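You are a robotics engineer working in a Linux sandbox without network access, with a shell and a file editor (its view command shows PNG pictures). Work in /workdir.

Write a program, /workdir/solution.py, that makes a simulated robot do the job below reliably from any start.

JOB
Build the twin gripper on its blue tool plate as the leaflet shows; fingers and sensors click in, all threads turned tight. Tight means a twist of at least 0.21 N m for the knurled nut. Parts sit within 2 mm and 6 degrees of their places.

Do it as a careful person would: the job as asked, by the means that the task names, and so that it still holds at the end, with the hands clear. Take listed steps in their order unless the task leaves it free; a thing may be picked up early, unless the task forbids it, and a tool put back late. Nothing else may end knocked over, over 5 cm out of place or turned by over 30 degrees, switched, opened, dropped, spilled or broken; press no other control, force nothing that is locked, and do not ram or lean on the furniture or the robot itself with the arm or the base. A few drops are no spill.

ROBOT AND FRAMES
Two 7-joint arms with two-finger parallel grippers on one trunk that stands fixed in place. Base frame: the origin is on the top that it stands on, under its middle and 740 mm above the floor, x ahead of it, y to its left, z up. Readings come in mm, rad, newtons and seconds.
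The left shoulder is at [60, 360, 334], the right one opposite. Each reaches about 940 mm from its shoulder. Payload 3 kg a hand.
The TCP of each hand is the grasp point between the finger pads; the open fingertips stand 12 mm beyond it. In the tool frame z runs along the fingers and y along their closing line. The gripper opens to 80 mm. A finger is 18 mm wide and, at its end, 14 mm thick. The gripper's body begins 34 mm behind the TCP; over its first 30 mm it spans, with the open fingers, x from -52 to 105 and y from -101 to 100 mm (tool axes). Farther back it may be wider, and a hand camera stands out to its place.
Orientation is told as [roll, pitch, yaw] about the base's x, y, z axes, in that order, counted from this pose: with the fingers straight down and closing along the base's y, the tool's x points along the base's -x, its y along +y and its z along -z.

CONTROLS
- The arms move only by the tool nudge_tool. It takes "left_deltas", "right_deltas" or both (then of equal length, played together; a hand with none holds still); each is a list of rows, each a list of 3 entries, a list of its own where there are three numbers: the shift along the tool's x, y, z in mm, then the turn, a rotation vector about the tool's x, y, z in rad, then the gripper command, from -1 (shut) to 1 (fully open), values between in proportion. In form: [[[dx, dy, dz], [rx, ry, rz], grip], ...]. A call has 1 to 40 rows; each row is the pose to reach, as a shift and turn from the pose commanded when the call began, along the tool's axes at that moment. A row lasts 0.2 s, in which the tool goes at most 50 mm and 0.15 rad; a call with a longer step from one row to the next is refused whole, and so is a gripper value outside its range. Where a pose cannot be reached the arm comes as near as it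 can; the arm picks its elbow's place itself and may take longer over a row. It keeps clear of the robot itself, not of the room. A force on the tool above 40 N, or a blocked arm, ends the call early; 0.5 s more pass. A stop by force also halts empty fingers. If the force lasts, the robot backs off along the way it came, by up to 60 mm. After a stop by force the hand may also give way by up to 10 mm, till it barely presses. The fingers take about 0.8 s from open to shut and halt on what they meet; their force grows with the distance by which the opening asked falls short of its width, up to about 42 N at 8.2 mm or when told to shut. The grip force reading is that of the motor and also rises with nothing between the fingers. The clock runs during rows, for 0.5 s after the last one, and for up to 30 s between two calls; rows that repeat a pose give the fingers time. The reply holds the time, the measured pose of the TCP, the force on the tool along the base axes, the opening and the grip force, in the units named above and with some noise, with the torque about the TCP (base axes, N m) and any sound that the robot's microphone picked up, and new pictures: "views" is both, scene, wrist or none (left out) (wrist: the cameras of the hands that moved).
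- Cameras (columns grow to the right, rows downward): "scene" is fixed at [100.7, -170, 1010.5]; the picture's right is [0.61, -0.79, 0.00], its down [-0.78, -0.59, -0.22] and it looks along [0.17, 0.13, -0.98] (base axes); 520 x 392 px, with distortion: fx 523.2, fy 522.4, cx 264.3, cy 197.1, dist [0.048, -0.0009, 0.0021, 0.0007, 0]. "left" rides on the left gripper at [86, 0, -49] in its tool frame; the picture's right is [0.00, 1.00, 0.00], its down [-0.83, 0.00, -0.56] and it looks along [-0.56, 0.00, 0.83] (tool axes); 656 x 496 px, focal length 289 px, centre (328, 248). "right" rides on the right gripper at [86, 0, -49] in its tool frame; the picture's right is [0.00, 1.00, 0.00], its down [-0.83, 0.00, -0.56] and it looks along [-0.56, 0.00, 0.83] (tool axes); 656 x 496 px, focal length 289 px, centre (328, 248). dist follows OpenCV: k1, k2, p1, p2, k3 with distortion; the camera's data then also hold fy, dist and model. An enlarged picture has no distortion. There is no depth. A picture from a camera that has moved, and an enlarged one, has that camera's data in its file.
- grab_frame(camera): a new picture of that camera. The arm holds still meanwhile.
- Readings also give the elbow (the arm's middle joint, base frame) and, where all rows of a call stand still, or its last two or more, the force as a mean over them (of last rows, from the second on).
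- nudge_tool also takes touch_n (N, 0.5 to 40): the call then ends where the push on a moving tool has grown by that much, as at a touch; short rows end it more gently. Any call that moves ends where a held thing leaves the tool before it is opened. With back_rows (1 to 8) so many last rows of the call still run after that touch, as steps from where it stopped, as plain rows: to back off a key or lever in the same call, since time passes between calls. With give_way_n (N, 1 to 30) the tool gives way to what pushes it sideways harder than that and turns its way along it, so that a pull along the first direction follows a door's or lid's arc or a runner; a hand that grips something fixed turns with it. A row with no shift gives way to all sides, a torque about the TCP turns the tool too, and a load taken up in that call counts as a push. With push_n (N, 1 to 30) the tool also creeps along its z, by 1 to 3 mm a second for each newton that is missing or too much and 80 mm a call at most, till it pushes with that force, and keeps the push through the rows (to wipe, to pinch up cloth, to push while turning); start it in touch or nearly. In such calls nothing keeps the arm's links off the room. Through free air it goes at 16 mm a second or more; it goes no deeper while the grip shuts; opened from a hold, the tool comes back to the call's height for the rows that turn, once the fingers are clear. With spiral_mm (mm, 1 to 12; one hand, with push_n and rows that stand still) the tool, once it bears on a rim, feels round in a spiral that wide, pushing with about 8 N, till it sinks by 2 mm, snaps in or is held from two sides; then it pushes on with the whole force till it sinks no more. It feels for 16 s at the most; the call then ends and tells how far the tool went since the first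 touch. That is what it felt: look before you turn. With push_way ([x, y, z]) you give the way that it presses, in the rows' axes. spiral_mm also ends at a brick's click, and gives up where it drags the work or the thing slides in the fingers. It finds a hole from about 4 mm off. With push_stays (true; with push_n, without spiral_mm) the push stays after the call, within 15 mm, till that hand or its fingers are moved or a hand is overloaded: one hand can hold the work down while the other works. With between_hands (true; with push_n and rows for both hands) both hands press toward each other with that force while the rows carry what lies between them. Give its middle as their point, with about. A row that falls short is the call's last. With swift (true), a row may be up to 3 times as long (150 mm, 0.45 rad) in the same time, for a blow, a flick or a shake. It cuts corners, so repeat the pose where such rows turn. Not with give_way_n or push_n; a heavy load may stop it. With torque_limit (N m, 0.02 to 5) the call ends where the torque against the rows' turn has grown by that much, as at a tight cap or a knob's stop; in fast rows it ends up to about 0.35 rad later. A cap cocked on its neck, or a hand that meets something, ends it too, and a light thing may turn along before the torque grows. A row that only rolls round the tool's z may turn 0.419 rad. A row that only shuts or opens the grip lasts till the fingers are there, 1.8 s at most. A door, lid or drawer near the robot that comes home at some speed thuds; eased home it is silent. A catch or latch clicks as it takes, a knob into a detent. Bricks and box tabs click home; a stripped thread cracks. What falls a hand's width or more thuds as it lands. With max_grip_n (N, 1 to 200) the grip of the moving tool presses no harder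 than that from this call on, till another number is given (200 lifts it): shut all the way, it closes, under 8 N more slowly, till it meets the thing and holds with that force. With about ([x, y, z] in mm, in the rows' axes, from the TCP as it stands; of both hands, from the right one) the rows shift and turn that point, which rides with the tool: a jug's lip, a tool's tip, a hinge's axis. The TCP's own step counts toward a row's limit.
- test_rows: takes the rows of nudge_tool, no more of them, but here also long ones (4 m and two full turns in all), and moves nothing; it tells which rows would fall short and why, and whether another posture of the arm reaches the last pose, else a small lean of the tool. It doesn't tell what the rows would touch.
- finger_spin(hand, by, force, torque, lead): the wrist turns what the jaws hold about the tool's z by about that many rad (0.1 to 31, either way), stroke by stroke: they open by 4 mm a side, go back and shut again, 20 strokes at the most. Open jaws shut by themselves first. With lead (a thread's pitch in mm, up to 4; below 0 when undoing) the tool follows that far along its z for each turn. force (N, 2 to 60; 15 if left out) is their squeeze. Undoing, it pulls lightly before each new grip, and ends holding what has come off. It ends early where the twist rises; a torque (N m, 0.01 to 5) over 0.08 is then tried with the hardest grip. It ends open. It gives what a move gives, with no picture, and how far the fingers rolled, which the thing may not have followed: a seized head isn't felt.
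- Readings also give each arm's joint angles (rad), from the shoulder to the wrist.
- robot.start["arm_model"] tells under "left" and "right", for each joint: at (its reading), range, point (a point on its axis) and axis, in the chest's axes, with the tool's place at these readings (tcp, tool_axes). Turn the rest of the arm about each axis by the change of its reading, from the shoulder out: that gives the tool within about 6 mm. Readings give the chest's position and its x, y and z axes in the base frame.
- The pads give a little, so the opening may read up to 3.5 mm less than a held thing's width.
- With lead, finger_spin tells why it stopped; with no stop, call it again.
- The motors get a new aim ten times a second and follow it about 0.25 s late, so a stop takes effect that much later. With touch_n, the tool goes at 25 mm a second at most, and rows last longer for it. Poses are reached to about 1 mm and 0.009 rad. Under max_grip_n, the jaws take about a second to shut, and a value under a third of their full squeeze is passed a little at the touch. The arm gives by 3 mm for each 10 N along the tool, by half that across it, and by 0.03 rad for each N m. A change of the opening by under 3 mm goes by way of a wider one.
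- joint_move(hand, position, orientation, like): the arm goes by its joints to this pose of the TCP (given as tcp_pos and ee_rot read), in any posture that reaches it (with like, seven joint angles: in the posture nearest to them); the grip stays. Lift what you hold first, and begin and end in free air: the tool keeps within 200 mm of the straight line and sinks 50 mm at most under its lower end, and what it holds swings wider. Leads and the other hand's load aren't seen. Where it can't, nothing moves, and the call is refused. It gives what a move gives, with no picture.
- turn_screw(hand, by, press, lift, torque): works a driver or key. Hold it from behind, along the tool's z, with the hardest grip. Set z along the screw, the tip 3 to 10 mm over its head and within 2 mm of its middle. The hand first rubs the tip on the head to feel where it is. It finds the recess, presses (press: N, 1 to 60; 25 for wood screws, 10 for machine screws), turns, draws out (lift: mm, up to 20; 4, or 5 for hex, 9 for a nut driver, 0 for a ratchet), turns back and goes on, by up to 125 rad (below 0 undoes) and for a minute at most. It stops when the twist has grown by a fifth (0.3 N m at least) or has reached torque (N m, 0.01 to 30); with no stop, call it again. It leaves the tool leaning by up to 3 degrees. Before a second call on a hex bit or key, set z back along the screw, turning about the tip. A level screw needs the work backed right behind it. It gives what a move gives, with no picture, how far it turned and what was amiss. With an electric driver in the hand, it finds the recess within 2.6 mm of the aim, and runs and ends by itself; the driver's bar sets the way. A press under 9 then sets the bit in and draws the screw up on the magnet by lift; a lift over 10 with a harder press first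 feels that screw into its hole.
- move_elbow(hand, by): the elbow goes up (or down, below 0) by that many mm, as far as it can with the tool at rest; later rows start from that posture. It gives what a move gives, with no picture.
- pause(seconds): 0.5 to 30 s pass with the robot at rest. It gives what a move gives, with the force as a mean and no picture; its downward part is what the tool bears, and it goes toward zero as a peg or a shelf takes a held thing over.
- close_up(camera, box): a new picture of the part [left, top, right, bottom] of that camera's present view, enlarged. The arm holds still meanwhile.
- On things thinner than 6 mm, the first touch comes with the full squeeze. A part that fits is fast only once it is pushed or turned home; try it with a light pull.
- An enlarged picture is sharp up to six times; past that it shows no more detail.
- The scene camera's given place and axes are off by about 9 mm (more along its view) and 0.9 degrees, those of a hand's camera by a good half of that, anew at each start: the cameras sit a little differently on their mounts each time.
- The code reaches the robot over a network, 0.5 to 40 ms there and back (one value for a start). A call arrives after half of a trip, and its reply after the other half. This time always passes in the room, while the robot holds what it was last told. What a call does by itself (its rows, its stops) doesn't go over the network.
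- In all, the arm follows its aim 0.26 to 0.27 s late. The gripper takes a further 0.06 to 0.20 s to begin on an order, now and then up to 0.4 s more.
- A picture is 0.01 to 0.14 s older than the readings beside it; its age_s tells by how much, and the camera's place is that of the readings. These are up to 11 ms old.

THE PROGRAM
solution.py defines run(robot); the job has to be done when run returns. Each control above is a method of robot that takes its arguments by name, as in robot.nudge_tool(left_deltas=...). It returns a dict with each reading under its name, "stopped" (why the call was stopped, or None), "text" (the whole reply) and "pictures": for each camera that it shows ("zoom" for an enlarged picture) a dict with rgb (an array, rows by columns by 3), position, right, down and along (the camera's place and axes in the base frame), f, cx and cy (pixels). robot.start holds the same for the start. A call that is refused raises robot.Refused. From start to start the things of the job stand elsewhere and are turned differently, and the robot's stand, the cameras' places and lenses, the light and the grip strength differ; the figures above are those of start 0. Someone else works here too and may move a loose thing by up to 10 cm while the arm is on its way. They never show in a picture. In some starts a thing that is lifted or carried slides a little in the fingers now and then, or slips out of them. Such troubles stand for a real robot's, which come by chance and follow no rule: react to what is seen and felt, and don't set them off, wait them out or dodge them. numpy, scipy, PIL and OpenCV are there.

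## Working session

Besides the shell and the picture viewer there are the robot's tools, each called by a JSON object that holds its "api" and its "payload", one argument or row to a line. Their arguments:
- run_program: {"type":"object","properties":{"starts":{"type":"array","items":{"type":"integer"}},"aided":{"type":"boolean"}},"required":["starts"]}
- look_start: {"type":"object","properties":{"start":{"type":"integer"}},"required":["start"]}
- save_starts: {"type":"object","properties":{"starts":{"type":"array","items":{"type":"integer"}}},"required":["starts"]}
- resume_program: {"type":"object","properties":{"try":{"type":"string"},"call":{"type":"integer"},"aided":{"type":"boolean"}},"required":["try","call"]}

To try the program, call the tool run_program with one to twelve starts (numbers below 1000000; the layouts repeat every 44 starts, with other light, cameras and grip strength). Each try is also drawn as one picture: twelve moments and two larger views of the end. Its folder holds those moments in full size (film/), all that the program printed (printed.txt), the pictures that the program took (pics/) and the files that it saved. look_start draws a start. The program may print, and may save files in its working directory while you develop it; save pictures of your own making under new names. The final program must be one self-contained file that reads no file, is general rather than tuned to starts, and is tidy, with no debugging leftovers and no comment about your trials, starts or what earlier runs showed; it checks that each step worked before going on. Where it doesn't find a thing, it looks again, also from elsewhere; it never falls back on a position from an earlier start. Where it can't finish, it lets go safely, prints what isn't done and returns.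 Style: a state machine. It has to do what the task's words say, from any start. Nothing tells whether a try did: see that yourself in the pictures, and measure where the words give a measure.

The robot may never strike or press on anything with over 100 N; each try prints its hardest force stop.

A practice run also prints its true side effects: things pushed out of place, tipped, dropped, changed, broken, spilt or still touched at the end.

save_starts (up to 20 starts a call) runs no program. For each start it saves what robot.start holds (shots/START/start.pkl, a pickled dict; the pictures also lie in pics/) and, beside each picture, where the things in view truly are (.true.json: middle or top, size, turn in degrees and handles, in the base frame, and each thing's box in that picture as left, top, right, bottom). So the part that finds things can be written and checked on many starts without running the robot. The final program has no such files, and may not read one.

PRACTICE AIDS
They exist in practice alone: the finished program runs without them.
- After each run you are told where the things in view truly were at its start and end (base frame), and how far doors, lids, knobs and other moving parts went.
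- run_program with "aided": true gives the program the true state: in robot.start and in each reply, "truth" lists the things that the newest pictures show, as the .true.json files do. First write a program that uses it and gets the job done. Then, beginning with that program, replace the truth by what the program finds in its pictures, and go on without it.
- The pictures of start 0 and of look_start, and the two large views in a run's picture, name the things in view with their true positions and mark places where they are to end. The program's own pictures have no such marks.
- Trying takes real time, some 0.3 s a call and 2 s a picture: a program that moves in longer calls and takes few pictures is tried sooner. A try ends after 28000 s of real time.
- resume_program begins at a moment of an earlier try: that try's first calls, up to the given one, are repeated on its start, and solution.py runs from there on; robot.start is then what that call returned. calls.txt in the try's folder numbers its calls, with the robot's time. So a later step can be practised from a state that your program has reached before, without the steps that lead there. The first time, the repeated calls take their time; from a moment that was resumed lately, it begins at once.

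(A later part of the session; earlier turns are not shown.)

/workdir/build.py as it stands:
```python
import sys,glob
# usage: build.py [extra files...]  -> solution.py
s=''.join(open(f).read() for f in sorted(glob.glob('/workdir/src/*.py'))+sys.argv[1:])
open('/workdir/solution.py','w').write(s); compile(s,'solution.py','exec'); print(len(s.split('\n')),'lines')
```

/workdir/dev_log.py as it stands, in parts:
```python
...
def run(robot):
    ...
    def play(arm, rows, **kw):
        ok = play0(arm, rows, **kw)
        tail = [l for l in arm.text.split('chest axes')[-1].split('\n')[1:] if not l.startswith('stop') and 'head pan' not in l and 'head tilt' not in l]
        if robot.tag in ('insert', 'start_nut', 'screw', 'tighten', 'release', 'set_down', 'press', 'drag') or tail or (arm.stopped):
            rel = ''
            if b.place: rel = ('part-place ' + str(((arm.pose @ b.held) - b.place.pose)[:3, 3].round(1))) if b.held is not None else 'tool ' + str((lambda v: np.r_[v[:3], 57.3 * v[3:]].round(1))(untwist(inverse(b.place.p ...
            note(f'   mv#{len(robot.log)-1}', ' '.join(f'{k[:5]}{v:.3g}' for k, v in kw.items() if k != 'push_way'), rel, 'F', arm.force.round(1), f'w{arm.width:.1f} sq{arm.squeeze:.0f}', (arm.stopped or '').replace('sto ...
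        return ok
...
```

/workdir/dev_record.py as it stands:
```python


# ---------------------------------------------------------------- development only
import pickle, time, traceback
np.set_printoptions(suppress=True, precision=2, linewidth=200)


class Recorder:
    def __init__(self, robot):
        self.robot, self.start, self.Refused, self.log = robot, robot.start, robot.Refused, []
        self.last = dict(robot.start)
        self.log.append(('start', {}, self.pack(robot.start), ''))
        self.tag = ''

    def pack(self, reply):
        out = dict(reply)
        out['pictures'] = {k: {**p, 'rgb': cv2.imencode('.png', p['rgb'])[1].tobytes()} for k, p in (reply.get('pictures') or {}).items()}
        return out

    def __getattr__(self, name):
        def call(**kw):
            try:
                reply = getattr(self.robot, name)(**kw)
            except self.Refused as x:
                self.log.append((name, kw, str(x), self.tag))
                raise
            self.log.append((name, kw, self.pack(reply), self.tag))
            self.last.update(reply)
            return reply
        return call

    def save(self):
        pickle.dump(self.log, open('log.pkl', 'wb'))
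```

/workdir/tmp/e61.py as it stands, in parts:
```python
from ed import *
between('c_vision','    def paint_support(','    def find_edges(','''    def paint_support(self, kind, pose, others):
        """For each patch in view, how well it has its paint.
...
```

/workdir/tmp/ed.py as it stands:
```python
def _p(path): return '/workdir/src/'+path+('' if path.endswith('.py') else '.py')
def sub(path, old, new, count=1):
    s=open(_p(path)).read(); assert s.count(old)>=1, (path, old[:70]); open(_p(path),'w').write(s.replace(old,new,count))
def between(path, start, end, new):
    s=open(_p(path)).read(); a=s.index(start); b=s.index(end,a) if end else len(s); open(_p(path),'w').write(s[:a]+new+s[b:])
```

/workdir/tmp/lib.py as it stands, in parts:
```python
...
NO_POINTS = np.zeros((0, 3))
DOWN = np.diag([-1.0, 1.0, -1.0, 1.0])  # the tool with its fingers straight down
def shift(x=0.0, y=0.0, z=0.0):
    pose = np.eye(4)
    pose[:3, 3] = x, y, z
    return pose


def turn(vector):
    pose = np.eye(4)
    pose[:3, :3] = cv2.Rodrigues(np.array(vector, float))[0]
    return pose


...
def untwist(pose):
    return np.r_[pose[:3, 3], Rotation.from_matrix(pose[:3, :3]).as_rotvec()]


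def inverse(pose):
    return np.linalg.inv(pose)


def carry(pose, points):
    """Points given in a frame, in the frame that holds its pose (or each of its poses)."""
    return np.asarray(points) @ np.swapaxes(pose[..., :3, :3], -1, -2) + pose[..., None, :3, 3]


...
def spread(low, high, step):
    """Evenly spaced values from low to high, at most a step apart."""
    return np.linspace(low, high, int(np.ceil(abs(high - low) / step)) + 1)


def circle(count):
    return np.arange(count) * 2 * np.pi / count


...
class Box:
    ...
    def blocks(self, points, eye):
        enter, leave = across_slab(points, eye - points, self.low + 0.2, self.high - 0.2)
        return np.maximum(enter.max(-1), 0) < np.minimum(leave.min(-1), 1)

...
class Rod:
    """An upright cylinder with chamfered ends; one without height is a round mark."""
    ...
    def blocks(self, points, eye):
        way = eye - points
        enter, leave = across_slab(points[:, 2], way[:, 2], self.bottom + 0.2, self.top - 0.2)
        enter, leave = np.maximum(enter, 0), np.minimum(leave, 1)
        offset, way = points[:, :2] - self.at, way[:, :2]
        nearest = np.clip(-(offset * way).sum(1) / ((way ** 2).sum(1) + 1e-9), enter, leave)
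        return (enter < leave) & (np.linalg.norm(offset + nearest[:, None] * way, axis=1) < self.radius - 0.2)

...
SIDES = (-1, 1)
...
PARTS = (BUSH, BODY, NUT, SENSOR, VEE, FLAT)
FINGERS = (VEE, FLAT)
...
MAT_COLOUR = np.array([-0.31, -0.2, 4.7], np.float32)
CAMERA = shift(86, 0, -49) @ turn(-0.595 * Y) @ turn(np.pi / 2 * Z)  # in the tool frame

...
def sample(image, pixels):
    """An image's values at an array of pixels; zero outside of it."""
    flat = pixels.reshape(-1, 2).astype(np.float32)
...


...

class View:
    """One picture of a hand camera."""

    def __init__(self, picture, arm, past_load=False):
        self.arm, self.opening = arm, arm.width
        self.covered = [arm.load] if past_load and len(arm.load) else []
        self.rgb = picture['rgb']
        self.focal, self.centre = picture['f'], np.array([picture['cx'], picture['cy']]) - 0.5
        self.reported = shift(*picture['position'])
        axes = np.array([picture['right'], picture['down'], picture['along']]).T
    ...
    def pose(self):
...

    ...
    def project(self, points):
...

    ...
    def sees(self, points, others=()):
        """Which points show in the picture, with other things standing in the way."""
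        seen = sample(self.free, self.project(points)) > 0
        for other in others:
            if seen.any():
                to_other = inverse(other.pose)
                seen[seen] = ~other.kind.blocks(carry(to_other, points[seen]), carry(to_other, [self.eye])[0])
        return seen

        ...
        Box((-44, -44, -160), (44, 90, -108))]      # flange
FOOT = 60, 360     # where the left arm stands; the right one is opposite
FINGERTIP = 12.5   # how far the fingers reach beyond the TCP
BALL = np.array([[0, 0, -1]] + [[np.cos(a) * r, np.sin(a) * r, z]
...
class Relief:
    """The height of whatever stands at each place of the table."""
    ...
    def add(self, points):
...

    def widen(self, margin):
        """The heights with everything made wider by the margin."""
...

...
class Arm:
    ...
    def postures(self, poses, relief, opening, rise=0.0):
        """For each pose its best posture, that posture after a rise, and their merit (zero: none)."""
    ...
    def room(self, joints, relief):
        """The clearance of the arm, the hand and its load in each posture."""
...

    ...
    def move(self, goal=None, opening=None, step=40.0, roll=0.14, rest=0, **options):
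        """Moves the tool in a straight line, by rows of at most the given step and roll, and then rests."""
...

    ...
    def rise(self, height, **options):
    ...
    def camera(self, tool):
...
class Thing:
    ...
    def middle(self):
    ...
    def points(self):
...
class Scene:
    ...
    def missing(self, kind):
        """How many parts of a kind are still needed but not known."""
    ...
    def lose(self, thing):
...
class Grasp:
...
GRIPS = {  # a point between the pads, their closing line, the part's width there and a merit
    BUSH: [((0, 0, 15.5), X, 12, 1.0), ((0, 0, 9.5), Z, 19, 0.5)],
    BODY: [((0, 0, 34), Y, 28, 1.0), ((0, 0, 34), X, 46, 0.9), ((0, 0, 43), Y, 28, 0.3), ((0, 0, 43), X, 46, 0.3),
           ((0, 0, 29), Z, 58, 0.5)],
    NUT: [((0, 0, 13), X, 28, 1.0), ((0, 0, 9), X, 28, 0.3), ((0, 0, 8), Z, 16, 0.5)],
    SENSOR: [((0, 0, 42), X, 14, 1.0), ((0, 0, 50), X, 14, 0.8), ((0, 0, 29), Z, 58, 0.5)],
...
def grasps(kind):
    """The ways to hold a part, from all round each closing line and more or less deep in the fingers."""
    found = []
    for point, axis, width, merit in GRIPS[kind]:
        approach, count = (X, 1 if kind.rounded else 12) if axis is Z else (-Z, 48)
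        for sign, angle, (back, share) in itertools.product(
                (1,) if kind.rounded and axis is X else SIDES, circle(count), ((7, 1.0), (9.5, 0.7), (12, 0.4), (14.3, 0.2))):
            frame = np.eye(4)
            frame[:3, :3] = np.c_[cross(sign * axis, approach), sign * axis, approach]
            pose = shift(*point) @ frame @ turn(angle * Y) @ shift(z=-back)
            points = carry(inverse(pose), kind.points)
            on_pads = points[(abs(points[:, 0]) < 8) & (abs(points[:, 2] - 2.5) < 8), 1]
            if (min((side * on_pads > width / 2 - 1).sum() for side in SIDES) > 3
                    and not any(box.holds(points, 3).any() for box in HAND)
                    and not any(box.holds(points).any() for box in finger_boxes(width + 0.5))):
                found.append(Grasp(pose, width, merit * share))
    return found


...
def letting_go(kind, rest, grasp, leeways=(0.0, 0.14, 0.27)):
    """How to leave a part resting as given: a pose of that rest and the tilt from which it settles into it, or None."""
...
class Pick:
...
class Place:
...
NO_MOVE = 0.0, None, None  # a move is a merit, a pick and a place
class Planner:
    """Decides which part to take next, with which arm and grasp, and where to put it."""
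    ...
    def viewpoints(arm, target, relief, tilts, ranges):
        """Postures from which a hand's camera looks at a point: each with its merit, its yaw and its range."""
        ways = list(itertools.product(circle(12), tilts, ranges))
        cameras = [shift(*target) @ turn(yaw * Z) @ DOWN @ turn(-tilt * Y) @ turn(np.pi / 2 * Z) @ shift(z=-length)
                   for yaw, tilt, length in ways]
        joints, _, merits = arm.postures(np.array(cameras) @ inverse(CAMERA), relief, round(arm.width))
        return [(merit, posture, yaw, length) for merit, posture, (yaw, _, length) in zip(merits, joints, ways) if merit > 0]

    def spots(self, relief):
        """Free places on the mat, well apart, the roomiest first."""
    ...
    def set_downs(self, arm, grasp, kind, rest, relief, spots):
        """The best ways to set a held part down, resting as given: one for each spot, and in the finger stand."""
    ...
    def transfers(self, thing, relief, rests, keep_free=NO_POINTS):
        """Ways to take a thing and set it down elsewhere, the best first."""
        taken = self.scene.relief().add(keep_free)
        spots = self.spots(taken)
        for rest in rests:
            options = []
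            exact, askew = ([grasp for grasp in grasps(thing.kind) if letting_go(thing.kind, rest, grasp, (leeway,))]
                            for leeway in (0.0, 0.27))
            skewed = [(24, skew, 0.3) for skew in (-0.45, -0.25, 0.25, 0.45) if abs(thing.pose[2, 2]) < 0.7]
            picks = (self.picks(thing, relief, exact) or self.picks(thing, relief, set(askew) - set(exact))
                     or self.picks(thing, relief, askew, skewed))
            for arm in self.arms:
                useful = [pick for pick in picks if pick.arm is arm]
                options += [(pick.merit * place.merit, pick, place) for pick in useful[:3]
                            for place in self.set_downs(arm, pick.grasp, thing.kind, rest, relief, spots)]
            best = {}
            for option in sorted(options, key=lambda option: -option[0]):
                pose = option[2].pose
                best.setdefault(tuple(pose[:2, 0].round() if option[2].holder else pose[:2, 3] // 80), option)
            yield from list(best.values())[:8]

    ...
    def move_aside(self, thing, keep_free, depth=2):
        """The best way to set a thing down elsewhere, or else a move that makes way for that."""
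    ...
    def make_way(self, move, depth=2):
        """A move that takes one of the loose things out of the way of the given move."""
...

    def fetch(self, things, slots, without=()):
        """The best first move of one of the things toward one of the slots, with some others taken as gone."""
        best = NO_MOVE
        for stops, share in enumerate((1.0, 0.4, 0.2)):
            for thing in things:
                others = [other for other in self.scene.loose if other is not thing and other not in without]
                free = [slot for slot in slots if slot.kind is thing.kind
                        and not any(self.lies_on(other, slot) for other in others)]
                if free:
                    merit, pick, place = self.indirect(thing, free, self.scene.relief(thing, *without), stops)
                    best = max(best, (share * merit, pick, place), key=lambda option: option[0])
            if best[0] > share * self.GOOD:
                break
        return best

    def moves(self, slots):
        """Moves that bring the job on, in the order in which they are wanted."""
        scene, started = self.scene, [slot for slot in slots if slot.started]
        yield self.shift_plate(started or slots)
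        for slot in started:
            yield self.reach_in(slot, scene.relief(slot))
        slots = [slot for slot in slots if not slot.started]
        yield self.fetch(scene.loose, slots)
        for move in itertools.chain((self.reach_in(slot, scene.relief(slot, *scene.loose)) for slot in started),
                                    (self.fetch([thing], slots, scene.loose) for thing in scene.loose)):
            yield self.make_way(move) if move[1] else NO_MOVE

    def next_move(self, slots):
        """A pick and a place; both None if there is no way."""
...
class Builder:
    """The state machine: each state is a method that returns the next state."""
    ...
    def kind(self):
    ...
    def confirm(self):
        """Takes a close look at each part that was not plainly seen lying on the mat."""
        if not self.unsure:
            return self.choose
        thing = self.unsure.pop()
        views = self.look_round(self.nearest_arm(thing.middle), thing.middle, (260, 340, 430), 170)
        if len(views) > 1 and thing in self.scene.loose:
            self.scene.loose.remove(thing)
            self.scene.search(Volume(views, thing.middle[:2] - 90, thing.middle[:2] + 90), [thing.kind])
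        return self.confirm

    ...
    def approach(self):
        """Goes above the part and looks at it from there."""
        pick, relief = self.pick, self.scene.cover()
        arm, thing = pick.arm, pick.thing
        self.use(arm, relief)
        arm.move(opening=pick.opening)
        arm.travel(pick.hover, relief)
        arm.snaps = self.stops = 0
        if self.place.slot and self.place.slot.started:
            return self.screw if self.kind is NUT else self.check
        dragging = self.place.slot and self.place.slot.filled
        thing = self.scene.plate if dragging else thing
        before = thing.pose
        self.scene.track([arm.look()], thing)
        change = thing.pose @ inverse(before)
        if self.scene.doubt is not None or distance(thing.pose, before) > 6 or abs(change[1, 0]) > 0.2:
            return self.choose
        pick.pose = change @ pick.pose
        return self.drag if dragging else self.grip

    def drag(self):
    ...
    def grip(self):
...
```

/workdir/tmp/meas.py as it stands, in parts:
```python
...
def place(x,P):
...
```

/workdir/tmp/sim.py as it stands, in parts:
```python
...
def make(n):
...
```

```bash
cd /workdir/tmp; cat > e62.py <<'E'
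from ed import *
# the arms' feet hide things
sub('c_vision','''        seen = sample(self.free, self.project(points)) > 0
''','''        seen = (sample(self.free, self.project(points)) > 0) & ~behind_feet(points, self.eye)
''')
sub('c_vision','''class View:
''','''def behind_feet(points, eye):
    """Which points are hidden by the foot of an arm."""
    return np.any([Rod(60, -10, 400, at=(FOOT[0], side * FOOT[1])).blocks(np.array(points), eye) for side in SIDES], axis=0)


class View:
''')
sub('d_space','''FOOT = 60, 360     # where the left arm stands; the right one is opposite
''','')
sub('c_vision','''CAMERA = shift''','''FOOT = 60, 360  # where the left arm stands; the right one is opposite
CAMERA = shift''')
sub('h_plan','''        return [(merit, posture, yaw, length) for merit, posture, (yaw, _, length) in zip(merits, joints, ways) if merit > 0]
''','''        return [(merit, posture, yaw, length) for merit, posture, (yaw, _, length), camera in zip(merits, joints, ways, cameras)
                if merit > 0 and not behind_feet([target], camera[:3, 3])[0]]
''')
sub('i_build','''        if len(views) > 1 and thing in self.scene.loose:
''','''        if sum(view.sees([thing.middle])[0] for view in views) > 1 and thing in self.scene.loose:
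''')
# lengthwise grasps need a deep hold
sub('h_plan','''        approach, count = (X, 1 if kind.rounded else 12) if axis is Z else (-Z, 48)
        for sign, angle, (back, share) in itertools.product(
                (1,) if kind.rounded and axis is X else SIDES, circle(count), ((7, 1.0), (9.5, 0.7), (12, 0.4), (14.3, 0.2))):
''','''        approach, count = (X, 1 if kind.rounded else 12) if axis is Z else (-Z, 48)
        depths = ((7, 1.0), (9.5, 0.7), (12, 0.4), (14.3, 0.2))[:2 if axis is Z and kind in FINGERS else 4]
        for sign, angle, (back, share) in itertools.product((1,) if kind.rounded and axis is X else SIDES, circle(count), depths):
''')
sub('h_plan','''            skewed = [(24, skew, 0.3) for skew in (-0.45, -0.25, 0.25, 0.45) if abs(thing.pose[2, 2]) < 0.7]
            picks = (self.picks(thing, relief, exact) or self.picks(thing, relief, set(askew) - set(exact))
                     or self.picks(thing, relief, askew, skewed))
''','''            picks = (self.picks(thing, relief, exact) or self.picks(thing, relief, set(askew) - set(exact))
                     or self.picks(thing, relief, [grasp for grasp in askew if grasp.width <= slim], skewed))
''')
sub('h_plan','''        spots = self.spots(taken)
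        for rest in rests:
''','''        spots, upright = self.spots(taken), abs(thing.pose[2, 2]) > 0.7
        skewed = [(24, skew, 0.3) for skew in (-0.45, -0.25, 0.25, 0.45) if not (upright and thing.kind.rounded)]
        slim = 8 if upright and thing.kind in FINGERS else 28  # only across its slim way does a skew part turn square
        for rest in rests:
''')
sub('h_plan','''    def fetch(self, things, slots, without=()):
''','''    def rakes(self, thing, relief):
        """Ways to set the shut fingertips on top of a thing, the best first."""
        tops = np.unique(carry(thing.pose, [grip[0] for grip in GRIPS[thing.kind]]).round(), axis=0)
        tops[:, 2] = Relief().add(thing.points).widen(4)[Relief.cells(tops)]
        ways = list(itertools.product(np.unique(tops, axis=0), circle(24), (0, -0.35, 0.35, -0.7, 0.7, -1.0, 1.0)))
        tools = np.array([shift(*top) @ turn(yaw * Z) @ DOWN @ turn(tilt * Y) @ shift(9 * np.sign(tilt), 0, -FINGERTIP)
                          for top, yaw, tilt in ways])
        picks = []
        for arm in self.arms:
            _, hovers, merits = arm.postures(tools, relief, 0, self.HOVER)
            picks += [Pick(thing, arm, Grasp(inverse(thing.pose) @ tool, 0, 1.0), thing.pose, 0, hover, -tool[2, 2] * merit)
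                      for tool, hover, merit in zip(tools, hovers, merits) if merit > 0]
        return sorted(picks, key=lambda pick: -pick.merit)

    def rake(self, thing):
        """The best way to slide a thing that the fingers cannot get round to where they have more room."""
        relief, best = self.scene.relief(thing), NO_MOVE
        near, tall = (Relief.CELL * ndimage.distance_transform_edt(free)
                      for free in (self.scene.open_mat & (relief.heights < 0), relief.heights < 70))
        comfort = np.minimum(tall / 90, 1) + np.minimum(near / 60, 0.5)
        slides = [turn(angle * Z)[:3, 0] * length for angle in circle(16) for length in (30, 55)]
        for pick in self.rakes(thing, relief)[:12]:
            tool = pick.pose @ pick.grasp.pose
            start = carry(tool, [FINGERTIP * Z])[0]
            cells = Relief.cells(np.linspace(start, start + slides, 8))
            gains = comfort[cells][-1] - comfort[cells][0]
            climbs = relief.widen(8)[cells].max(0) - max(thing.points[:, 2].min() + 2, relief.widen(8)[cells][0, 0])
            _, hovers, merits = pick.arm.postures([shift(*slide) @ tool for slide in slides], relief, 0, self.HOVER)
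            for slide, gain, climb, hover, merit in zip(slides, gains, climbs, hovers, merits):
                value = gain * np.sqrt(pick.merit * merit)
                if gain > 0.1 and climb <= 0 and abs(hover - pick.hover).max() < 0.6 and value > best[0]:
                    best = value, pick, Place(shift(*slide) @ pick.pose, hover, merit)
        return best

    def fetch(self, things, slots, without=()):
''')
sub('h_plan','''            yield self.make_way(move) if move[1] else NO_MOVE
''','''            yield self.make_way(move) if move[1] else NO_MOVE
        yield from (self.rake(thing) for thing in scene.loose if any(slot.kind is thing.kind for slot in slots))
''')
sub('i_build','''        return self.drag if dragging else self.grip
''','''        return self.drag if dragging else self.grip if pick.opening else self.rake

    def rake(self):
        """Presses the shut fingertips on a part that they cannot get round, and slides it into the open."""
        arm, pick = self.arm, self.pick
        goal = pick.pose @ pick.grasp.pose
        arm.shunned.append(pick.hover)
        arm.move(shift(z=15) @ goal, step=15)
        arm.move(shift(z=-5) @ goal, step=0.8, touch_n=5)
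        arm.move(shift(*(self.place.pose - pick.pose)[:3, 3]) @ arm.aim, step=3, touch_n=15)
        arm.rise(Planner.HOVER, step=10)
        self.scene.lose(pick.thing)
        return self.choose
''')
E
python e62.py; cat > t55.py <<'E'
from sim import *
for path,at in (('../runs/028_start118/last.pkl',(82,-231)),('../runs/028_start118/last.pkl',(175,-373)),('../runs/028_start118/scene.pkl',(184,-361)),('../runs/028_start130/last.pkl',(172,-368))):
    arms,S=make(path); P=Planner(S,arms); th=min(S.loose,key=lambda t:np.linalg.norm(t.middle[:2]-at)); t0=time.time()
    R=P.rakes(th,S.relief(th)); m,p,q=P.rake(th)
    print(th.kind.name,th.middle.round(),len(R),round(m,2),p and (p.arm.side,round(p.merit,2),(p.pose@p.grasp.pose)[:3,2:].T.round(1),p.hover.round(1),(q.pose-p.pose)[:2,3].round()),round(time.time()-t0,1))
    t0=time.time(); m,p,q=P.fetch([th],[s for s in S.slots if not s.filled]); print('   fetch',round(m,3),p and (p.arm.side,p.grasp.width,p.opening,round(np.degrees(p.grasp.lean))),round(time.time()-t0,1))
E
timeout 500 python t55.py
```

```text
vee finger [  82. -232.   26.] 20 0.41 ('left', np.float64(0.48), array([[  -0.3,   -0.6,   -0.8],
       [  84.6, -230. ,   68.4]]), array([ 0.6,  0.6,  1.1,  2.3,  1.1, -0.1, -1.9]), array([21., 51.])) 0.4
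   fetch 0.002 ('right', 8, 32, 52) 9.3
flat finger [ 175. -372.    8.] 1 0.25 ('right', np.float64(0.12), array([[  -0.8,    0. ,   -0.5],
       [ 180.7, -372. ,   30.3]]), array([-0. ,  0. , -0. ,  2.9, -0. ,  1.2, -0. ]), array([ 51., -21.])) 0.3
   fetch 0.0 None 1.7
flat finger [ 184. -361.    8.] 3 0.28 ('right', np.float64(0.27), array([[  -0.8,    0.2,   -0.5],
       [ 189.5, -362.5,   30.3]]), array([-0.2,  0. ,  0. ,  2.9,  0.1,  1.2,  0. ]), array([ 51., -21.])) 0.3
   fetch 0.0 None 1.3
vee finger [ 171. -368.   26.] 0 0.0 None 0.2
   fetch 0.0 ('right', 8, 32, 68) 4.2
```

```bash
cd /workdir/tmp; cat > t56.py <<'E'
from sim import *
for path in ('42','../runs/028_start130/scene.pkl','../runs/028_start130/last.pkl'):
    arms,S=make(path); P=Planner(S,arms); th=min(S.loose,key=lambda t:np.linalg.norm(t.middle[:2]-(172,-368)))
    print(th.kind.name,th.middle,untwist(th.pose),arms[1].kinematics.shoulder)
    R=S.relief(th)
    for st in (((13,0,1.),(8,0,.7)),[(g,s,1.) for s in(-.25,.25) for g in (16,)],[(g,s,1.) for s in(-.45,.45) for g in (20,)]):
      for p in P.picks(th,R,grasps(th.kind),st)[:4]: print('  ',st[0],p.arm.side,p.grasp.width,p.opening,round(np.degrees(p.grasp.lean)),round(p.merit,3),(p.pose@p.grasp.pose)[:3,2].round(1),p.grasp.pose[:3,3].round())
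E
timeout 500 python t56.py
```

```text
vee finger [ 171.23 -366.37   26.5 ] [ 171.23 -366.37    0.      0.      0.      0.6 ] [  60.04 -359.98  334.1 ]
   (13, 0, 1.0) left 16 29 22 0.505 [-0.3 -0.2 -0.9] [ 7.  0. 37.]
   (13, 0, 1.0) left 16 29 30 0.471 [-0.4 -0.3 -0.9] [ 8.  0. 50.]
   (13, 0, 1.0) left 16 29 22 0.428 [-0.3 -0.2 -0.9] [ 7.  0. 50.]
   (13, 0, 1.0) left 16 29 22 0.379 [-0.3 -0.2 -0.9] [ 8.  0. 40.]
   (16, -0.25, 1.0) left 16 32 22 0.502 [-0.4 -0.1 -0.9] [ 7.  0. 37.]
   (16, -0.25, 1.0) left 16 32 30 0.489 [-0.5 -0.2 -0.9] [ 8.  0. 50.]
   (16, -0.25, 1.0) left 16 32 30 0.412 [-0.3 -0.4 -0.9] [ 8.  0. 37.]
   (16, -0.25, 1.0) left 16 32 22 0.376 [-0.4 -0.1 -0.9] [ 8.  0. 40.]
   (20, -0.45, 1.0) left 16 36 30 0.435 [-0.5 -0.1 -0.9] [ 8.  0. 50.]
   (20, -0.45, 1.0) left 16 36 30 0.411 [-0.5 -0.1 -0.9] [ 8.  0. 37.]
   (20, -0.45, 1.0) left 16 36 30 0.326 [-0.5 -0.1 -0.9] [ 9.  0. 39.]
   (20, -0.45, 1.0) left 16 36 45 0.316 [-0.7 -0.1 -0.7] [ 9.  0. 49.]
vee finger [ 171.   -368.03   26.5 ] [ 171.   -368.03    0.      0.      0.      0.62] [  60.04 -360.18  334.  ]
   (20, -0.45, 1.0) left 16 36 38 0.109 [-0.6 -0.1 -0.8] [10.  0. 52.]
   (20, -0.45, 1.0) left 16 36 38 0.062 [-0.6 -0.1 -0.8] [11.  0. 54.]
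   (20, -0.45, 1.0) left 16 36 38 0.044 [-0.6 -0.1 -0.8] [13.  0. 55.]
   (20, -0.45, 1.0) left 16 36 60 0.024 [-0.9 -0.1 -0.5] [14.  0. 50.]
vee finger [ 171.   -368.03   26.5 ] [ 171.   -368.03    0.      0.      0.      0.62] [  60.04 -360.18  334.  ]
   (16, -0.25, 1.0) left 16 32 60 0.015 [-0.8 -0.3 -0.5] [16.  0. 38.]
   (16, -0.25, 1.0) right 16 32 60 0.012 [-0.8 -0.3 -0.5] [16.  0. 38.]
   (16, -0.25, 1.0) left 16 32 60 0.012 [-0.8 -0.3 -0.5] [16.  0. 51.]
   (16, -0.25, 1.0) right 16 32 60 0.01 [-0.8 -0.3 -0.5] [16.  0. 51.]
   (20, -0.45, 1.0) left 16 36 38 0.109 [-0.6 -0.1 -0.8] [10.  0. 52.]
   (20, -0.45, 1.0) left 16 36 38 0.062 [-0.6 -0.1 -0.8] [11.  0. 54.]
   (20, -0.45, 1.0) right 16 36 60 0.062 [-0.9 -0.1 -0.5] [12.  0. 36.]
   (20, -0.45, 1.0) right 16 36 60 0.061 [-0.9 -0.1 -0.5] [10.  0. 34.]
```

```bash
cd /workdir/tmp; cat > e63.py <<'E'
from ed import *
between('h_plan','''        spots, upright = self.spots(taken)''','''            best = {}''','''        spots = self.spots(taken)
        skewed = [(gap, sign * skew, 0.3) for gap, skew in ((17, 0.25), (22, 0.45)) for sign in SIDES]
        for rest in rests:
            options = []
            exact, askew = ([grasp for grasp in grasps(thing.kind) if letting_go(thing.kind, rest, grasp, (leeway,))]
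                            for leeway in (0.0, 0.27))
            square = self.picks(thing, relief, exact) or self.picks(thing, relief, set(askew) - set(exact))
            picks = square or self.picks(thing, relief, [grasp for grasp in askew if grasp.width < 50], skewed)
            for arm in self.arms:
                useful = [pick for pick in picks if pick.arm is arm]
                options += [(pick.merit * place.merit, pick, place) for pick in useful[:3]
                            for place in self.set_downs(arm, pick.grasp, thing.kind, rest, relief, spots)
                            if square or not place.holder]
''')
sub('h_plan','''        ways = list(itertools.product(np.unique(tops, axis=0), circle(24), (0, -0.35, 0.35, -0.7, 0.7, -1.0, 1.0)))
        tools = np.array([shift(*top) @ turn(yaw * Z) @ DOWN @ turn(tilt * Y) @ shift(9 * np.sign(tilt), 0, -FINGERTIP)
                          for top, yaw, tilt in ways])
''','''        ways = itertools.product(np.unique(tops, axis=0), circle(24), spread(-1, 1, 0.25), (-2.5, 0, 2.5))
        tools = np.array([shift(*top) @ turn(yaw * Z) @ DOWN @ shift(aside) @ turn(tilt * Y)
                          @ shift(9 * np.sign(tilt), 0, -FINGERTIP) for top, yaw, tilt, aside in ways])
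''')
E
python e63.py; sed -i 's/S.fixtures=Relief(d\[.heights.\]);/S.fixtures=Relief(np.maximum(d["heights"],np.where(np.hypot(Relief.places()[0]-60,abs(Relief.places()[1])-360)<99,225,-100)).astype(np.float32));/' sim.py; timeout 500 python t55.py
cd ..; cat > exp30.py <<'E'


choose0 = Builder.choose
def choose(self):
    sc, P = self.scene, self.planner
    if self.held is not None or sc.doubt is not None or (any(sc.missing(k) > 0 for k in PARTS) and self.searches < 1): return choose0(self)
    self.moves += 1; self.tries = 0
    if self.moves > 7: return self.finish
    r = lambda t: np.hypot(t.middle[0] - 60, abs(t.middle[1]) - 360)
    for t in sorted(sc.loose, key=r):
        if r(t) < 175:
            move = P.rake(t) if t.pose[2, 2] < 0.7 or self.moves > 2 else NO_MOVE
            move = move if move[1] else P.move_aside(t, NO_POINTS, 0)
            move = move if move[1] else P.rake(t)
            if move[1]:
                self.pick, self.place = move[1:]
                return self.approach
    return self.finish
Builder.choose = choose
E
sed -i "s/'set_down', 'press', 'drag')/'set_down', 'press', 'drag', 'rake')/" dev_log.py; python build.py dev_record.py dev_log.py exp30.py
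```

```text
vee finger [  82. -232.   26.] 62 0.42 ('left', np.float64(0.46), array([[  -0.5,   -0.5,   -0.7],
       [  83.6, -231.4,   68.3]]), array([ 0.8,  0.5,  0.7,  2.2,  1.2,  0.3, -2.1]), array([-21.,  51.])) 0.7
   fetch 0.001 ('left', 16, 38, 38) 17.4
flat finger [ 175. -372.    8.] 3 0.25 ('right', np.float64(0.13), array([[  -0.8,    0. ,   -0.5],
       [ 183.2, -372. ,   30.3]]), array([-0. ,  0. , -0. ,  2.9, -0. ,  1.2, -0. ]), array([ 51., -21.])) 0.8
   fetch 0.0 None 1.7
flat finger [ 184. -361.    8.] 9 0.28 ('right', np.float64(0.27), array([[  -0.8,    0.2,   -0.5],
       [ 189.5, -362.5,   30.3]]), array([-0.2,  0. ,  0. ,  2.9,  0.1,  1.2,  0. ]), array([ 51., -21.])) 0.8
   fetch 0.0 None 1.2
vee finger [ 171. -368.   26.] 5 0.35 ('left', np.float64(0.27), array([[  -0.7,    0. ,   -0.7],
       [ 178.4, -366. ,   68.3]]), array([ 1.1,  1. ,  0.2,  1.1,  0.5,  1.4, -2.1]), array([51., 21.])) 0.5
   fetch 0.001 ('left', 16, 38, 38) 13.9
2465 lines
```

{"api": "run_program", "payload": {
  "starts": [162,174,153,170],
  "aided": true
}}

```text
start 162: the program ran to its end; ended at 683 s after 374 calls; force stops 0; side effects: none; picture: runs/030_start162/film.png
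truly, at the start (base frame, mm): tool plate middle [211.0, -41.0, 14.0], turned 123.0 degrees; centring bush middle [281.0, 177.0, 10.0], turned -153.0 degrees; gripper body middle [218.0, 163.0, 29.0], turned -5.0 degrees; centring bush middle [346.0, -14.0, 10.0], turned -170.0 degrees; gripper body middle [403.0, 36.0, 29.0], turned -12.0 degrees; knurled nut middle [376.0, -78.0, 8.0], turned 9.0 degrees; vee finger middle [82.0, -231.0, 27.0], turned 6.0 degrees; flat finger middle [124.0, -225.0, 27.0], turned -139.0 degrees; sleeve sensor middle [156.0, -265.0, 8.0], turned 135.0 degrees; knurled nut middle [398.0, -178.0, 8.0], turned -135.0 degrees; vee finger middle [346.0, -214.0, 27.0], turned -167.0 degrees; flat finger middle [184.0, -361.0, 8.0], turned 88.0 degrees; sleeve sensor middle [381.0, -128.0, 29.0], turned -24.0 degrees; leaflet middle [574.0, -60.0, 133.0], turned -90.0 degrees
truly, at the end (base frame, mm): tool plate middle [211.0, -41.0, 14.0], turned 123.0 degrees; centring bush middle [281.0, 177.0, 10.0], turned -153.0 degrees; gripper body middle [218.0, 163.0, 29.0], turned -5.0 degrees; centring bush middle [346.0, -14.0, 10.0], turned -170.0 degrees; gripper body middle [403.0, 36.0, 29.0], turned -12.0 degrees; knurled nut middle [376.0, -78.0, 8.0], turned 9.0 degrees; vee finger middle [112.0, -209.0, 8.0], turned -153.0 degrees; flat finger middle [149.0, -204.0, 8.0], turned -139.0 degrees; sleeve sensor middle [169.0, -226.0, 8.0], turned 143.0 degrees; knurled nut middle [398.0, -178.0, 8.0], turned -135.0 degrees; vee finger middle [346.0, -214.0, 27.0], turned -167.0 degrees; flat finger middle [213.0, -373.0, 8.0], turned -19.0 degrees; sleeve sensor middle [381.0, -128.0, 29.0], turned -24.0 degrees; aluminium sleeve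 middle [287.0, 425.0, 39.0], turned 90.0 degrees; copper sleeve middle [243.0, 425.0, 39.0], turned 90.0 degrees; copper sleeve middle [287.0, 385.0, 39.0], turned 90.0 degrees
filled 0 moves 8 troubles 1 real=590 cpu=167

start 174: the program ran to its end; ended at 193 s after 109 calls; force stops 0; side effects: none; picture: runs/030_start174/film.png
truly, at the start (base frame, mm): tool plate middle [327.0, 9.0, 14.0], turned -110.0 degrees; centring bush middle [248.0, -178.0, 10.0], turned -107.0 degrees; gripper body middle [153.0, 198.0, 29.0], turned 151.0 degrees; centring bush middle [102.0, -71.0, 10.0], turned -21.0 degrees; gripper body middle [297.0, 203.0, 29.0], turned 31.0 degrees; knurled nut middle [466.0, -125.0, 8.0], turned 110.0 degrees; vee finger middle [223.0, -291.0, 8.0], turned 121.0 degrees; flat finger middle [445.0, -189.0, 27.0], turned -113.0 degrees; sleeve sensor middle [391.0, -175.0, 29.0], turned 76.0 degrees; knurled nut middle [170.0, -135.0, 8.0], turned -115.0 degrees; vee finger middle [172.0, -368.0, 27.0], turned 34.0 degrees; flat finger middle [255.0, -427.0, 27.0], turned 91.0 degrees; sleeve sensor middle [130.0, -228.0, 29.0], turned 3.0 degrees; leaflet middle [611.0, -76.0, 133.0], turned -92.0 degrees
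truly, at the end (base frame, mm): tool plate middle [327.0, 9.0, 14.0], turned -110.0 degrees; centring bush middle [248.0, -178.0, 10.0], turned -107.0 degrees; gripper body middle [153.0, 198.0, 29.0], turned 151.0 degrees; centring bush middle [102.0, -71.0, 10.0], turned -21.0 degrees; gripper body middle [297.0, 203.0, 29.0], turned 31.0 degrees; knurled nut middle [466.0, -125.0, 8.0], turned 110.0 degrees; vee finger middle [223.0, -291.0, 8.0], turned 121.0 degrees; flat finger middle [445.0, -189.0, 27.0], turned -113.0 degrees; sleeve sensor middle [391.0, -175.0, 29.0], turned 76.0 degrees; knurled nut middle [170.0, -135.0, 8.0], turned -115.0 degrees; vee finger middle [199.0, -49.0, 8.0], turned -23.0 degrees; flat finger middle [255.0, -427.0, 27.0], turned 91.0 degrees; sleeve sensor middle [226.0, 129.0, 29.0], turned -117.0 degrees; guide bridge middle [440.0, 630.0, 19.0], turned -90.0 degrees; leaflet middle [623.0, 630.0, 133.0], turned -90.0 degrees; aluminium sleeve middle [337.0, 425.0, 39.0], turned 90.0 degrees
filled 0 moves 3 troubles 0 real=168 cpu=32

start 153: the program ran to its end; ended at 247 s after 128 calls; force stops 0; side effects: none; picture: runs/030_start153/film.png
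truly, at the start (base frame, mm): tool plate middle [252.0, -93.0, 14.0], turned -90.0 degrees; centring bush middle [344.0, -104.0, 10.0], turned -173.0 degrees; gripper body middle [122.0, -185.0, 29.0], turned -10.0 degrees; centring bush middle [403.0, -118.0, 10.0], turned 117.0 degrees; gripper body middle [384.0, 190.0, 29.0], turned 94.0 degrees; knurled nut middle [428.0, -57.0, 8.0], turned 93.0 degrees; vee finger middle [405.0, -394.0, 27.0], turned 107.0 degrees; flat finger middle [140.0, -98.0, 27.0], turned 10.0 degrees; sleeve sensor middle [143.0, -222.0, 8.0], turned -33.0 degrees; knurled nut middle [231.0, -238.0, 8.0], turned -109.0 degrees; vee finger middle [187.0, -233.0, 8.0], turned 155.0 degrees; flat finger middle [273.0, -434.0, 27.0], turned 83.0 degrees; sleeve sensor middle [402.0, -189.0, 29.0], turned 86.0 degrees; leaflet middle [574.0, -110.0, 133.0], turned -90.0 degrees
truly, at the end (base frame, mm): tool plate middle [252.0, -93.0, 14.0], turned -90.0 degrees; centring bush middle [344.0, -104.0, 10.0], turned -173.0 degrees; gripper body middle [193.0, 148.0, 29.0], turned -90.0 degrees; centring bush middle [403.0, -118.0, 10.0], turned 117.0 degrees; gripper body middle [384.0, 190.0, 29.0], turned 94.0 degrees; knurled nut middle [428.0, -57.0, 8.0], turned 93.0 degrees; vee finger middle [405.0, -394.0, 27.0], turned 107.0 degrees; flat finger middle [140.0, -98.0, 27.0], turned 10.0 degrees; sleeve sensor middle [166.0, -176.0, 8.0], turned -39.0 degrees; knurled nut middle [231.0, -238.0, 8.0], turned -109.0 degrees; vee finger middle [187.0, -233.0, 8.0], turned 155.0 degrees; flat finger middle [273.0, -434.0, 27.0], turned 83.0 degrees; sleeve sensor middle [402.0, -189.0, 29.0], turned 86.0 degrees; leaflet middle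 [573.0, 580.0, 133.0], turned -90.0 degrees; aluminium sleeve middle [287.0, 375.0, 39.0], turned 90.0 degrees
filled 0 moves 4 troubles 0 real=225 cpu=47

start 170: the program ran to its end; ended at 463 s after 209 calls; force stops 0; side effects: none; picture: runs/030_start170/film.png
truly, at the start (base frame, mm): tool plate middle [239.0, -34.0, 14.0], turned 14.0 degrees; centring bush middle [322.0, -145.0, 10.0], turned -82.0 degrees; gripper body middle [379.0, -207.0, 29.0], turned 109.0 degrees; centring bush middle [222.0, 157.0, 10.0], turned 93.0 degrees; gripper body middle [373.0, 170.0, 29.0], turned -161.0 degrees; knurled nut middle [421.0, -12.0, 8.0], turned 112.0 degrees; vee finger middle [444.0, -103.0, 27.0], turned -49.0 degrees; flat finger middle [374.0, -329.0, 27.0], turned -114.0 degrees; sleeve sensor middle [203.0, -386.0, 29.0], turned -173.0 degrees; knurled nut middle [114.0, 208.0, 8.0], turned 121.0 degrees; vee finger middle [77.0, -201.0, 8.0], turned -172.0 degrees; flat finger middle [124.0, -210.0, 27.0], turned 73.0 degrees; sleeve sensor middle [269.0, -151.0, 29.0], turned -40.0 degrees; leaflet middle [574.0, -60.0, 133.0], turned -90.0 degrees; copper sleeve middle [287.0, 385.0, 39.0], turned 90.0 degrees
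truly, at the end (base frame, mm): tool plate middle [239.0, -34.0, 14.0], turned 14.0 degrees; centring bush middle [322.0, -145.0, 10.0], turned -82.0 degrees; gripper body middle [379.0, -207.0, 29.0], turned 109.0 degrees; centring bush middle [222.0, 157.0, 10.0], turned 93.0 degrees; gripper body middle [373.0, 170.0, 29.0], turned -161.0 degrees; vee finger middle [444.0, -103.0, 27.0], turned -49.0 degrees; flat finger middle [374.0, -329.0, 27.0], turned -114.0 degrees; sleeve sensor middle [346.0, 297.0, 29.0], turned 157.0 degrees; knurled nut middle [153.0, 195.0, 8.0], turned 121.0 degrees; vee finger middle [81.0, -196.0, 8.0], turned -172.0 degrees; flat finger middle [137.0, -190.0, 8.0], turned 72.0 degrees; sleeve sensor middle [269.0, -151.0, 29.0], turned -40.0 degrees; leaflet middle [573.0, 630.0, 133.0], turned -90.0 degrees; guide bridge middle [390.0, 630.0, 19.0], turned -90.0 degrees; leaflet middle [574.0, -60.0, 133.0], turned -90.0 degrees; aluminium sleeve middle [287.0, 425.0, 39.0], turned 90.0 degrees
filled 0 moves 8 troubles 2 real=410 cpu=127
```

```bash
cd /workdir; for s in 162 170 174 153; do echo "# $s"; grep -E "PLAN|!!|LOST|mv#" runs/030_start$s/log.txt | sed -E 's/ q\[[^]]*\]//; s/stroke 0//; s/tool \[[^]]*\]//' | cut -c1-150 | grep -v -E "mv#[0-9]+ +F.*sq[0-9]+ *$" | head -40; done
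```

```text
# 162
   PLAN right flat finger at [ 183. -361.    8.] up0.0 lean 95 w0 open 0 m0.27 -> [ 243. -357.] m0.63  cpu 0
   mv#148 touch5  F [ 0.1 -0.9  0.5] w0.0 sq21 row 23 (right): touch was asked; the commanded pos
   mv#149 touch15  F [-0.4 -0.3 -0.1] w0.0 sq21 
   LOST flat finger [ 183. -361.    8.] true [213.0, -373.0, 8.0] tilt 90
   PLAN right vee finger at [  81. -231.   26.] up1.0 lean 45 w8 open 21 m0.02 -> stand m0.74  cpu 1
   !! approach: no free way for the right arm
   PLAN left vee finger at [  81. -231.   26.] up1.0 lean 43 w0 open 0 m0.61 -> [  81. -176.] m0.84  cpu 0
   mv#174 touch5  F [-0.1  0.3  0.4] w0.0 sq31 row 23 (left): touch was asked; the commanded pose
   mv#175 touch15  F [0.1 0.2 0.5] w0.0 sq31 
   LOST vee finger [  81. -231.   26.] true [82.0, -231.0, 27.0] tilt 0
   PLAN left vee finger at [  81. -231.   26.] up1.0 lean 43 w0 open 0 m0.42 -> [ 102. -180.] m0.84  cpu 1
   mv#203 touch5  F [0.6 0.  2.1] w0.0 sq31 row 24 (left): touch was asked; the commanded pose
   mv#204 touch15  F [0.8 0.  0.8] w0.0 sq31 
   LOST vee finger [  81. -231.   26.] true [112.0, -209.0, 8.0] tilt 90
   PLAN left sleeve sensor at [ 155. -265.    8.] up-0.0 lean 78 w0 open 0 m0.61 -> [ 135. -231.] m0.84  cpu 1
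   mv#231 touch5  F [-0.3 -0.1  0.6] w0.0 sq31 row 26 (left): touch was asked; the commanded pose
   mv#232 touch15  F [-1.1  0.6  0.4] w0.0 sq30 
   LOST sleeve sensor [ 155. -265.    8.] true [157.0, -264.0, 8.0] tilt 92
   PLAN left sleeve sensor at [ 156. -264.    8.] up-0.0 lean 77 w0 open 0 m0.58 -> [ 137. -231.] m0.66  cpu 1
   mv#294 touch5  F [0.4 0.  0.9] w0.0 sq31 row 26 (left): touch was asked; the commanded pose
   mv#295 touch15  F [0.  1.2 0.3] w0.0 sq31 
   LOST sleeve sensor [ 156. -264.    8.] true [169.0, -226.0, 8.0] tilt 92
   PLAN left flat finger at [ 124. -225.   26.] up1.0 lean 29 w0 open 0 m0.73 -> [ 102. -174.] m1.00  cpu 0
   mv#357 touch5  F [-0.3  0.4  1.1] w0.0 sq31 row 23 (left): touch was asked; the commanded pose
   mv#358 touch15  F [0.4 0.  0. ] w0.0 sq31 
   LOST flat finger [ 125. -225.   26.] true [149.0, -204.0, 8.0] tilt 90
   !! not done: the centring bush on the left
   !! not done: the centring bush on the right
   !! not done: the gripper body on the left
   !! not done: the gripper body on the right
   !! not done: the knurled nut on the left
   !! not done: the knurled nut on the right
   !! not done: the sleeve sensor on the left
   !! not done: the sleeve sensor on the right
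   !! not done: the vee finger on the left
   !! not done: the vee finger on the right
   !! not done: the flat finger on the left
   !! not done: the flat finger on the right
# 170
   PLAN left sleeve sensor at [ 203. -385.   29.] up1.0 lean 30 w14 open 27 m0.56 -> [348. 298.] m1.00  cpu 2
   mv#71  part-place [-0.   0.8  9.5] F [0.  0.  0.2] w13.2 sq44 
   mv#72 touch2.5 part-place [-0.5 -0.1  0.2] F [0.1 0.5 0.3] w13.2 sq44 row 14 (left): touch was asked; the commanded pose
   mv#73  part-place [-0.5 -0.1  0.2] F [ 0.   0.1 -0.2] w27.0 sq0 
   PLAN left vee finger at [  77. -201.    8.] up0.0 lean 73 w0 open 0 m0.39 -> [ 120. -188.] m0.84  cpu 1
   mv#80 touch5  F [1.2 1.2 0.5] w0.2 sq34 row 21 (left): touch was asked; the commanded pose
   mv#81 touch15  F [-0.4  0.1 -0.3] w0.2 sq34 
   LOST vee finger [  78. -202.    8.] true [81.0, -196.0, 8.0] tilt 90
   LOST flat finger [ 374. -328.   26.] true [374.0, -329.0, 27.0] tilt 0
   PLAN right knurled nut at [114. 208.   8.] up1.0 lean 29 w0 open 0 m0.85 -> [165. 187.] m0.96  cpu 0
   mv#128 touch5  F [-0.3 -1.   1.5] w0.0 sq34 row 23 (right): touch was asked; the commanded pos
   mv#129 touch15  F [-0.5 -0.2 -0.1] w0.0 sq34 
   LOST knurled nut [114. 208.   8.] true [153.0, 195.0, 8.0] tilt 0
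   PLAN left flat finger at [ 125. -210.   26.] up1.0 lean 29 w0 open 0 m0.73 -> [ 146. -159.] m1.00  cpu 1
   mv#146 touch5  F [-0.2  0.   0.1] w0.2 sq34 row 24 (left): touch was asked; the commanded pose
   mv#147 touch15  F [0.3 0.5 0.3] w0.2 sq34 
   LOST flat finger [ 125. -209.   26.] true [115.0, -241.0, 8.0] tilt 90
   PLAN left flat finger at [ 115. -241.    8.] up0.0 lean 138 w0 open 0 m0.34 -> [ 144. -165.] m0.63  cpu 1
   mv#183 touch5  F [ 0.4  0.  -0.1] w0.2 sq34 row 24 (left): touch was asked; the commanded pose
   mv#184 touch15  F [-1.6 -0.8  2.9] w0.2 sq34 
   LOST flat finger [ 115. -241.    8.] true [137.0, -190.0, 8.0] tilt 90
   PLAN left vee finger at [  81. -196.    8.] up0.0 lean 75 w0 open 0 m0.57 -> [  96. -194.] m0.84  cpu 1
   !! approach: no free way for the left arm
   PLAN left vee finger at [  81. -196.    8.] up0.0 lean 66 w0 open 0 m0.55 -> [ 106. -201.] m0.70  cpu 1
   !! approach: no free way for the left arm
   !! not done: the centring bush on the left
   !! not done: the centring bush on the right
   !! not done: the gripper body on the left
   !! not done: the gripper body on the right
   !! not done: the knurled nut on the left
   !! not done: the knurled nut on the right
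   !! not done: the sleeve sensor on the left
   !! not done: the sleeve sensor on the right
   !! not done: the vee finger on the left
   !! not done: the vee finger on the right
   !! not done: the flat finger on the left
   !! not done: the flat finger on the right
# 174
   PLAN left vee finger at [ 172. -367.   26.] up1.0 lean 38 w16 open 38 m0.05 -> [170. -30.] m0.10  cpu 2
   mv#77  part-place [-0.4 -2.9  7.3] F [-1.   0.1 -0.6] w16.1 sq32 
   mv#78 touch2.5 part-place [ 0.2 -1.8  0.1] F [ 0.  -0.4  1.9] w16.1 sq32 row 15 (left): touch was asked; the commanded pose
   mv#79  part-place [ 0.2 -1.8  0.1] F [ 0.3 -0.5  0. ] w29.5 sq0 
   LOST vee finger [170. -30.  26.] true [199.0, -49.0, 8.0] tilt 90
   PLAN left sleeve sensor at [ 129. -227.   29.] up1.0 lean 30 w14 open 27 m0.71 -> [226. 128.] m1.00  cpu 2
   mv#102  part-place [ 0.7 -0.3  8.4] F [0.3 0.7 0.7] w13.0 sq32 
   mv#103 touch2.5 part-place [0.8 0.  0.2] F [0.9 0.3 0.3] w13.0 sq32 row 14 (left): touch was asked; the commanded pose
   mv#104  part-place [0.8 0.  0.1] F [-1.  -0.5  1.2] w27.2 sq0 
   !! not done: the centring bush on the left
   !! not done: the centring bush on the right
   !! not done: the gripper body on the left
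   !! not done: the gripper body on the right
   !! not done: the knurled nut on the left
   !! not done: the knurled nut on the right
   !! not done: the sleeve sensor on the left
   !! not done: the sleeve sensor on the right
   !! not done: the vee finger on the left
   !! not done: the vee finger on the right
   !! not done: the flat finger on the left
   !! not done: the flat finger on the right
# 153
   PLAN left sleeve sensor at [ 142. -223.    8.] up-0.0 lean 78 w0 open 0 m0.56 -> [ 170. -211.] m0.41  cpu 1
   LOST gripper body [ 122. -185.   29.] true [61.0, -209.0, 29.0] tilt 0
   PLAN left gripper body at [  60. -209.   29.] up1.0 lean 38 w28 open 50 m0.11 -> [219. 148.] m1.00  cpu 4
   mv#94  part-place [-0.8  0.8  6.5] F [ 0.4  0.2 -2.2] w27.9 sq41 
   mv#95 touch2.5 part-place [ 0.2 -0.2 -3.1] F [-0.1 -0.3 -1.8] w27.9 sq41 row 18 (left): touch was asked; the commanded pose
   mv#96  part-place [ 0.2 -0.4 -3.1] F [-0.2  0.4 -0.3] w40.7 sq0 
   PLAN left sleeve sensor at [ 142. -221.    8.] up-0.0 lean 78 w0 open 0 m0.56 -> [ 153. -197.] m0.63  cpu 1
   mv#104 touch5  F [ 0.2 -0.8  0.8] w0.0 sq26 row 22 (left): touch was asked; the commanded pose
   mv#105 touch15  F [-0.5 -0.4 -0.1] w0.0 sq26 
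   LOST sleeve sensor [ 142. -221.    8.] true [166.0, -176.0, 8.0] tilt 92
   !! not done: the centring bush on the left
   !! not done: the centring bush on the right
   !! not done: the gripper body on the left
   !! not done: the gripper body on the right
   !! not done: the knurled nut on the left
   !! not done: the knurled nut on the right
   !! not done: the sleeve sensor on the left
   !! not done: the sleeve sensor on the right
   !! not done: the vee finger on the left
   !! not done: the vee finger on the right
   !! not done: the flat finger on the left
   !! not done: the flat finger on the right
```

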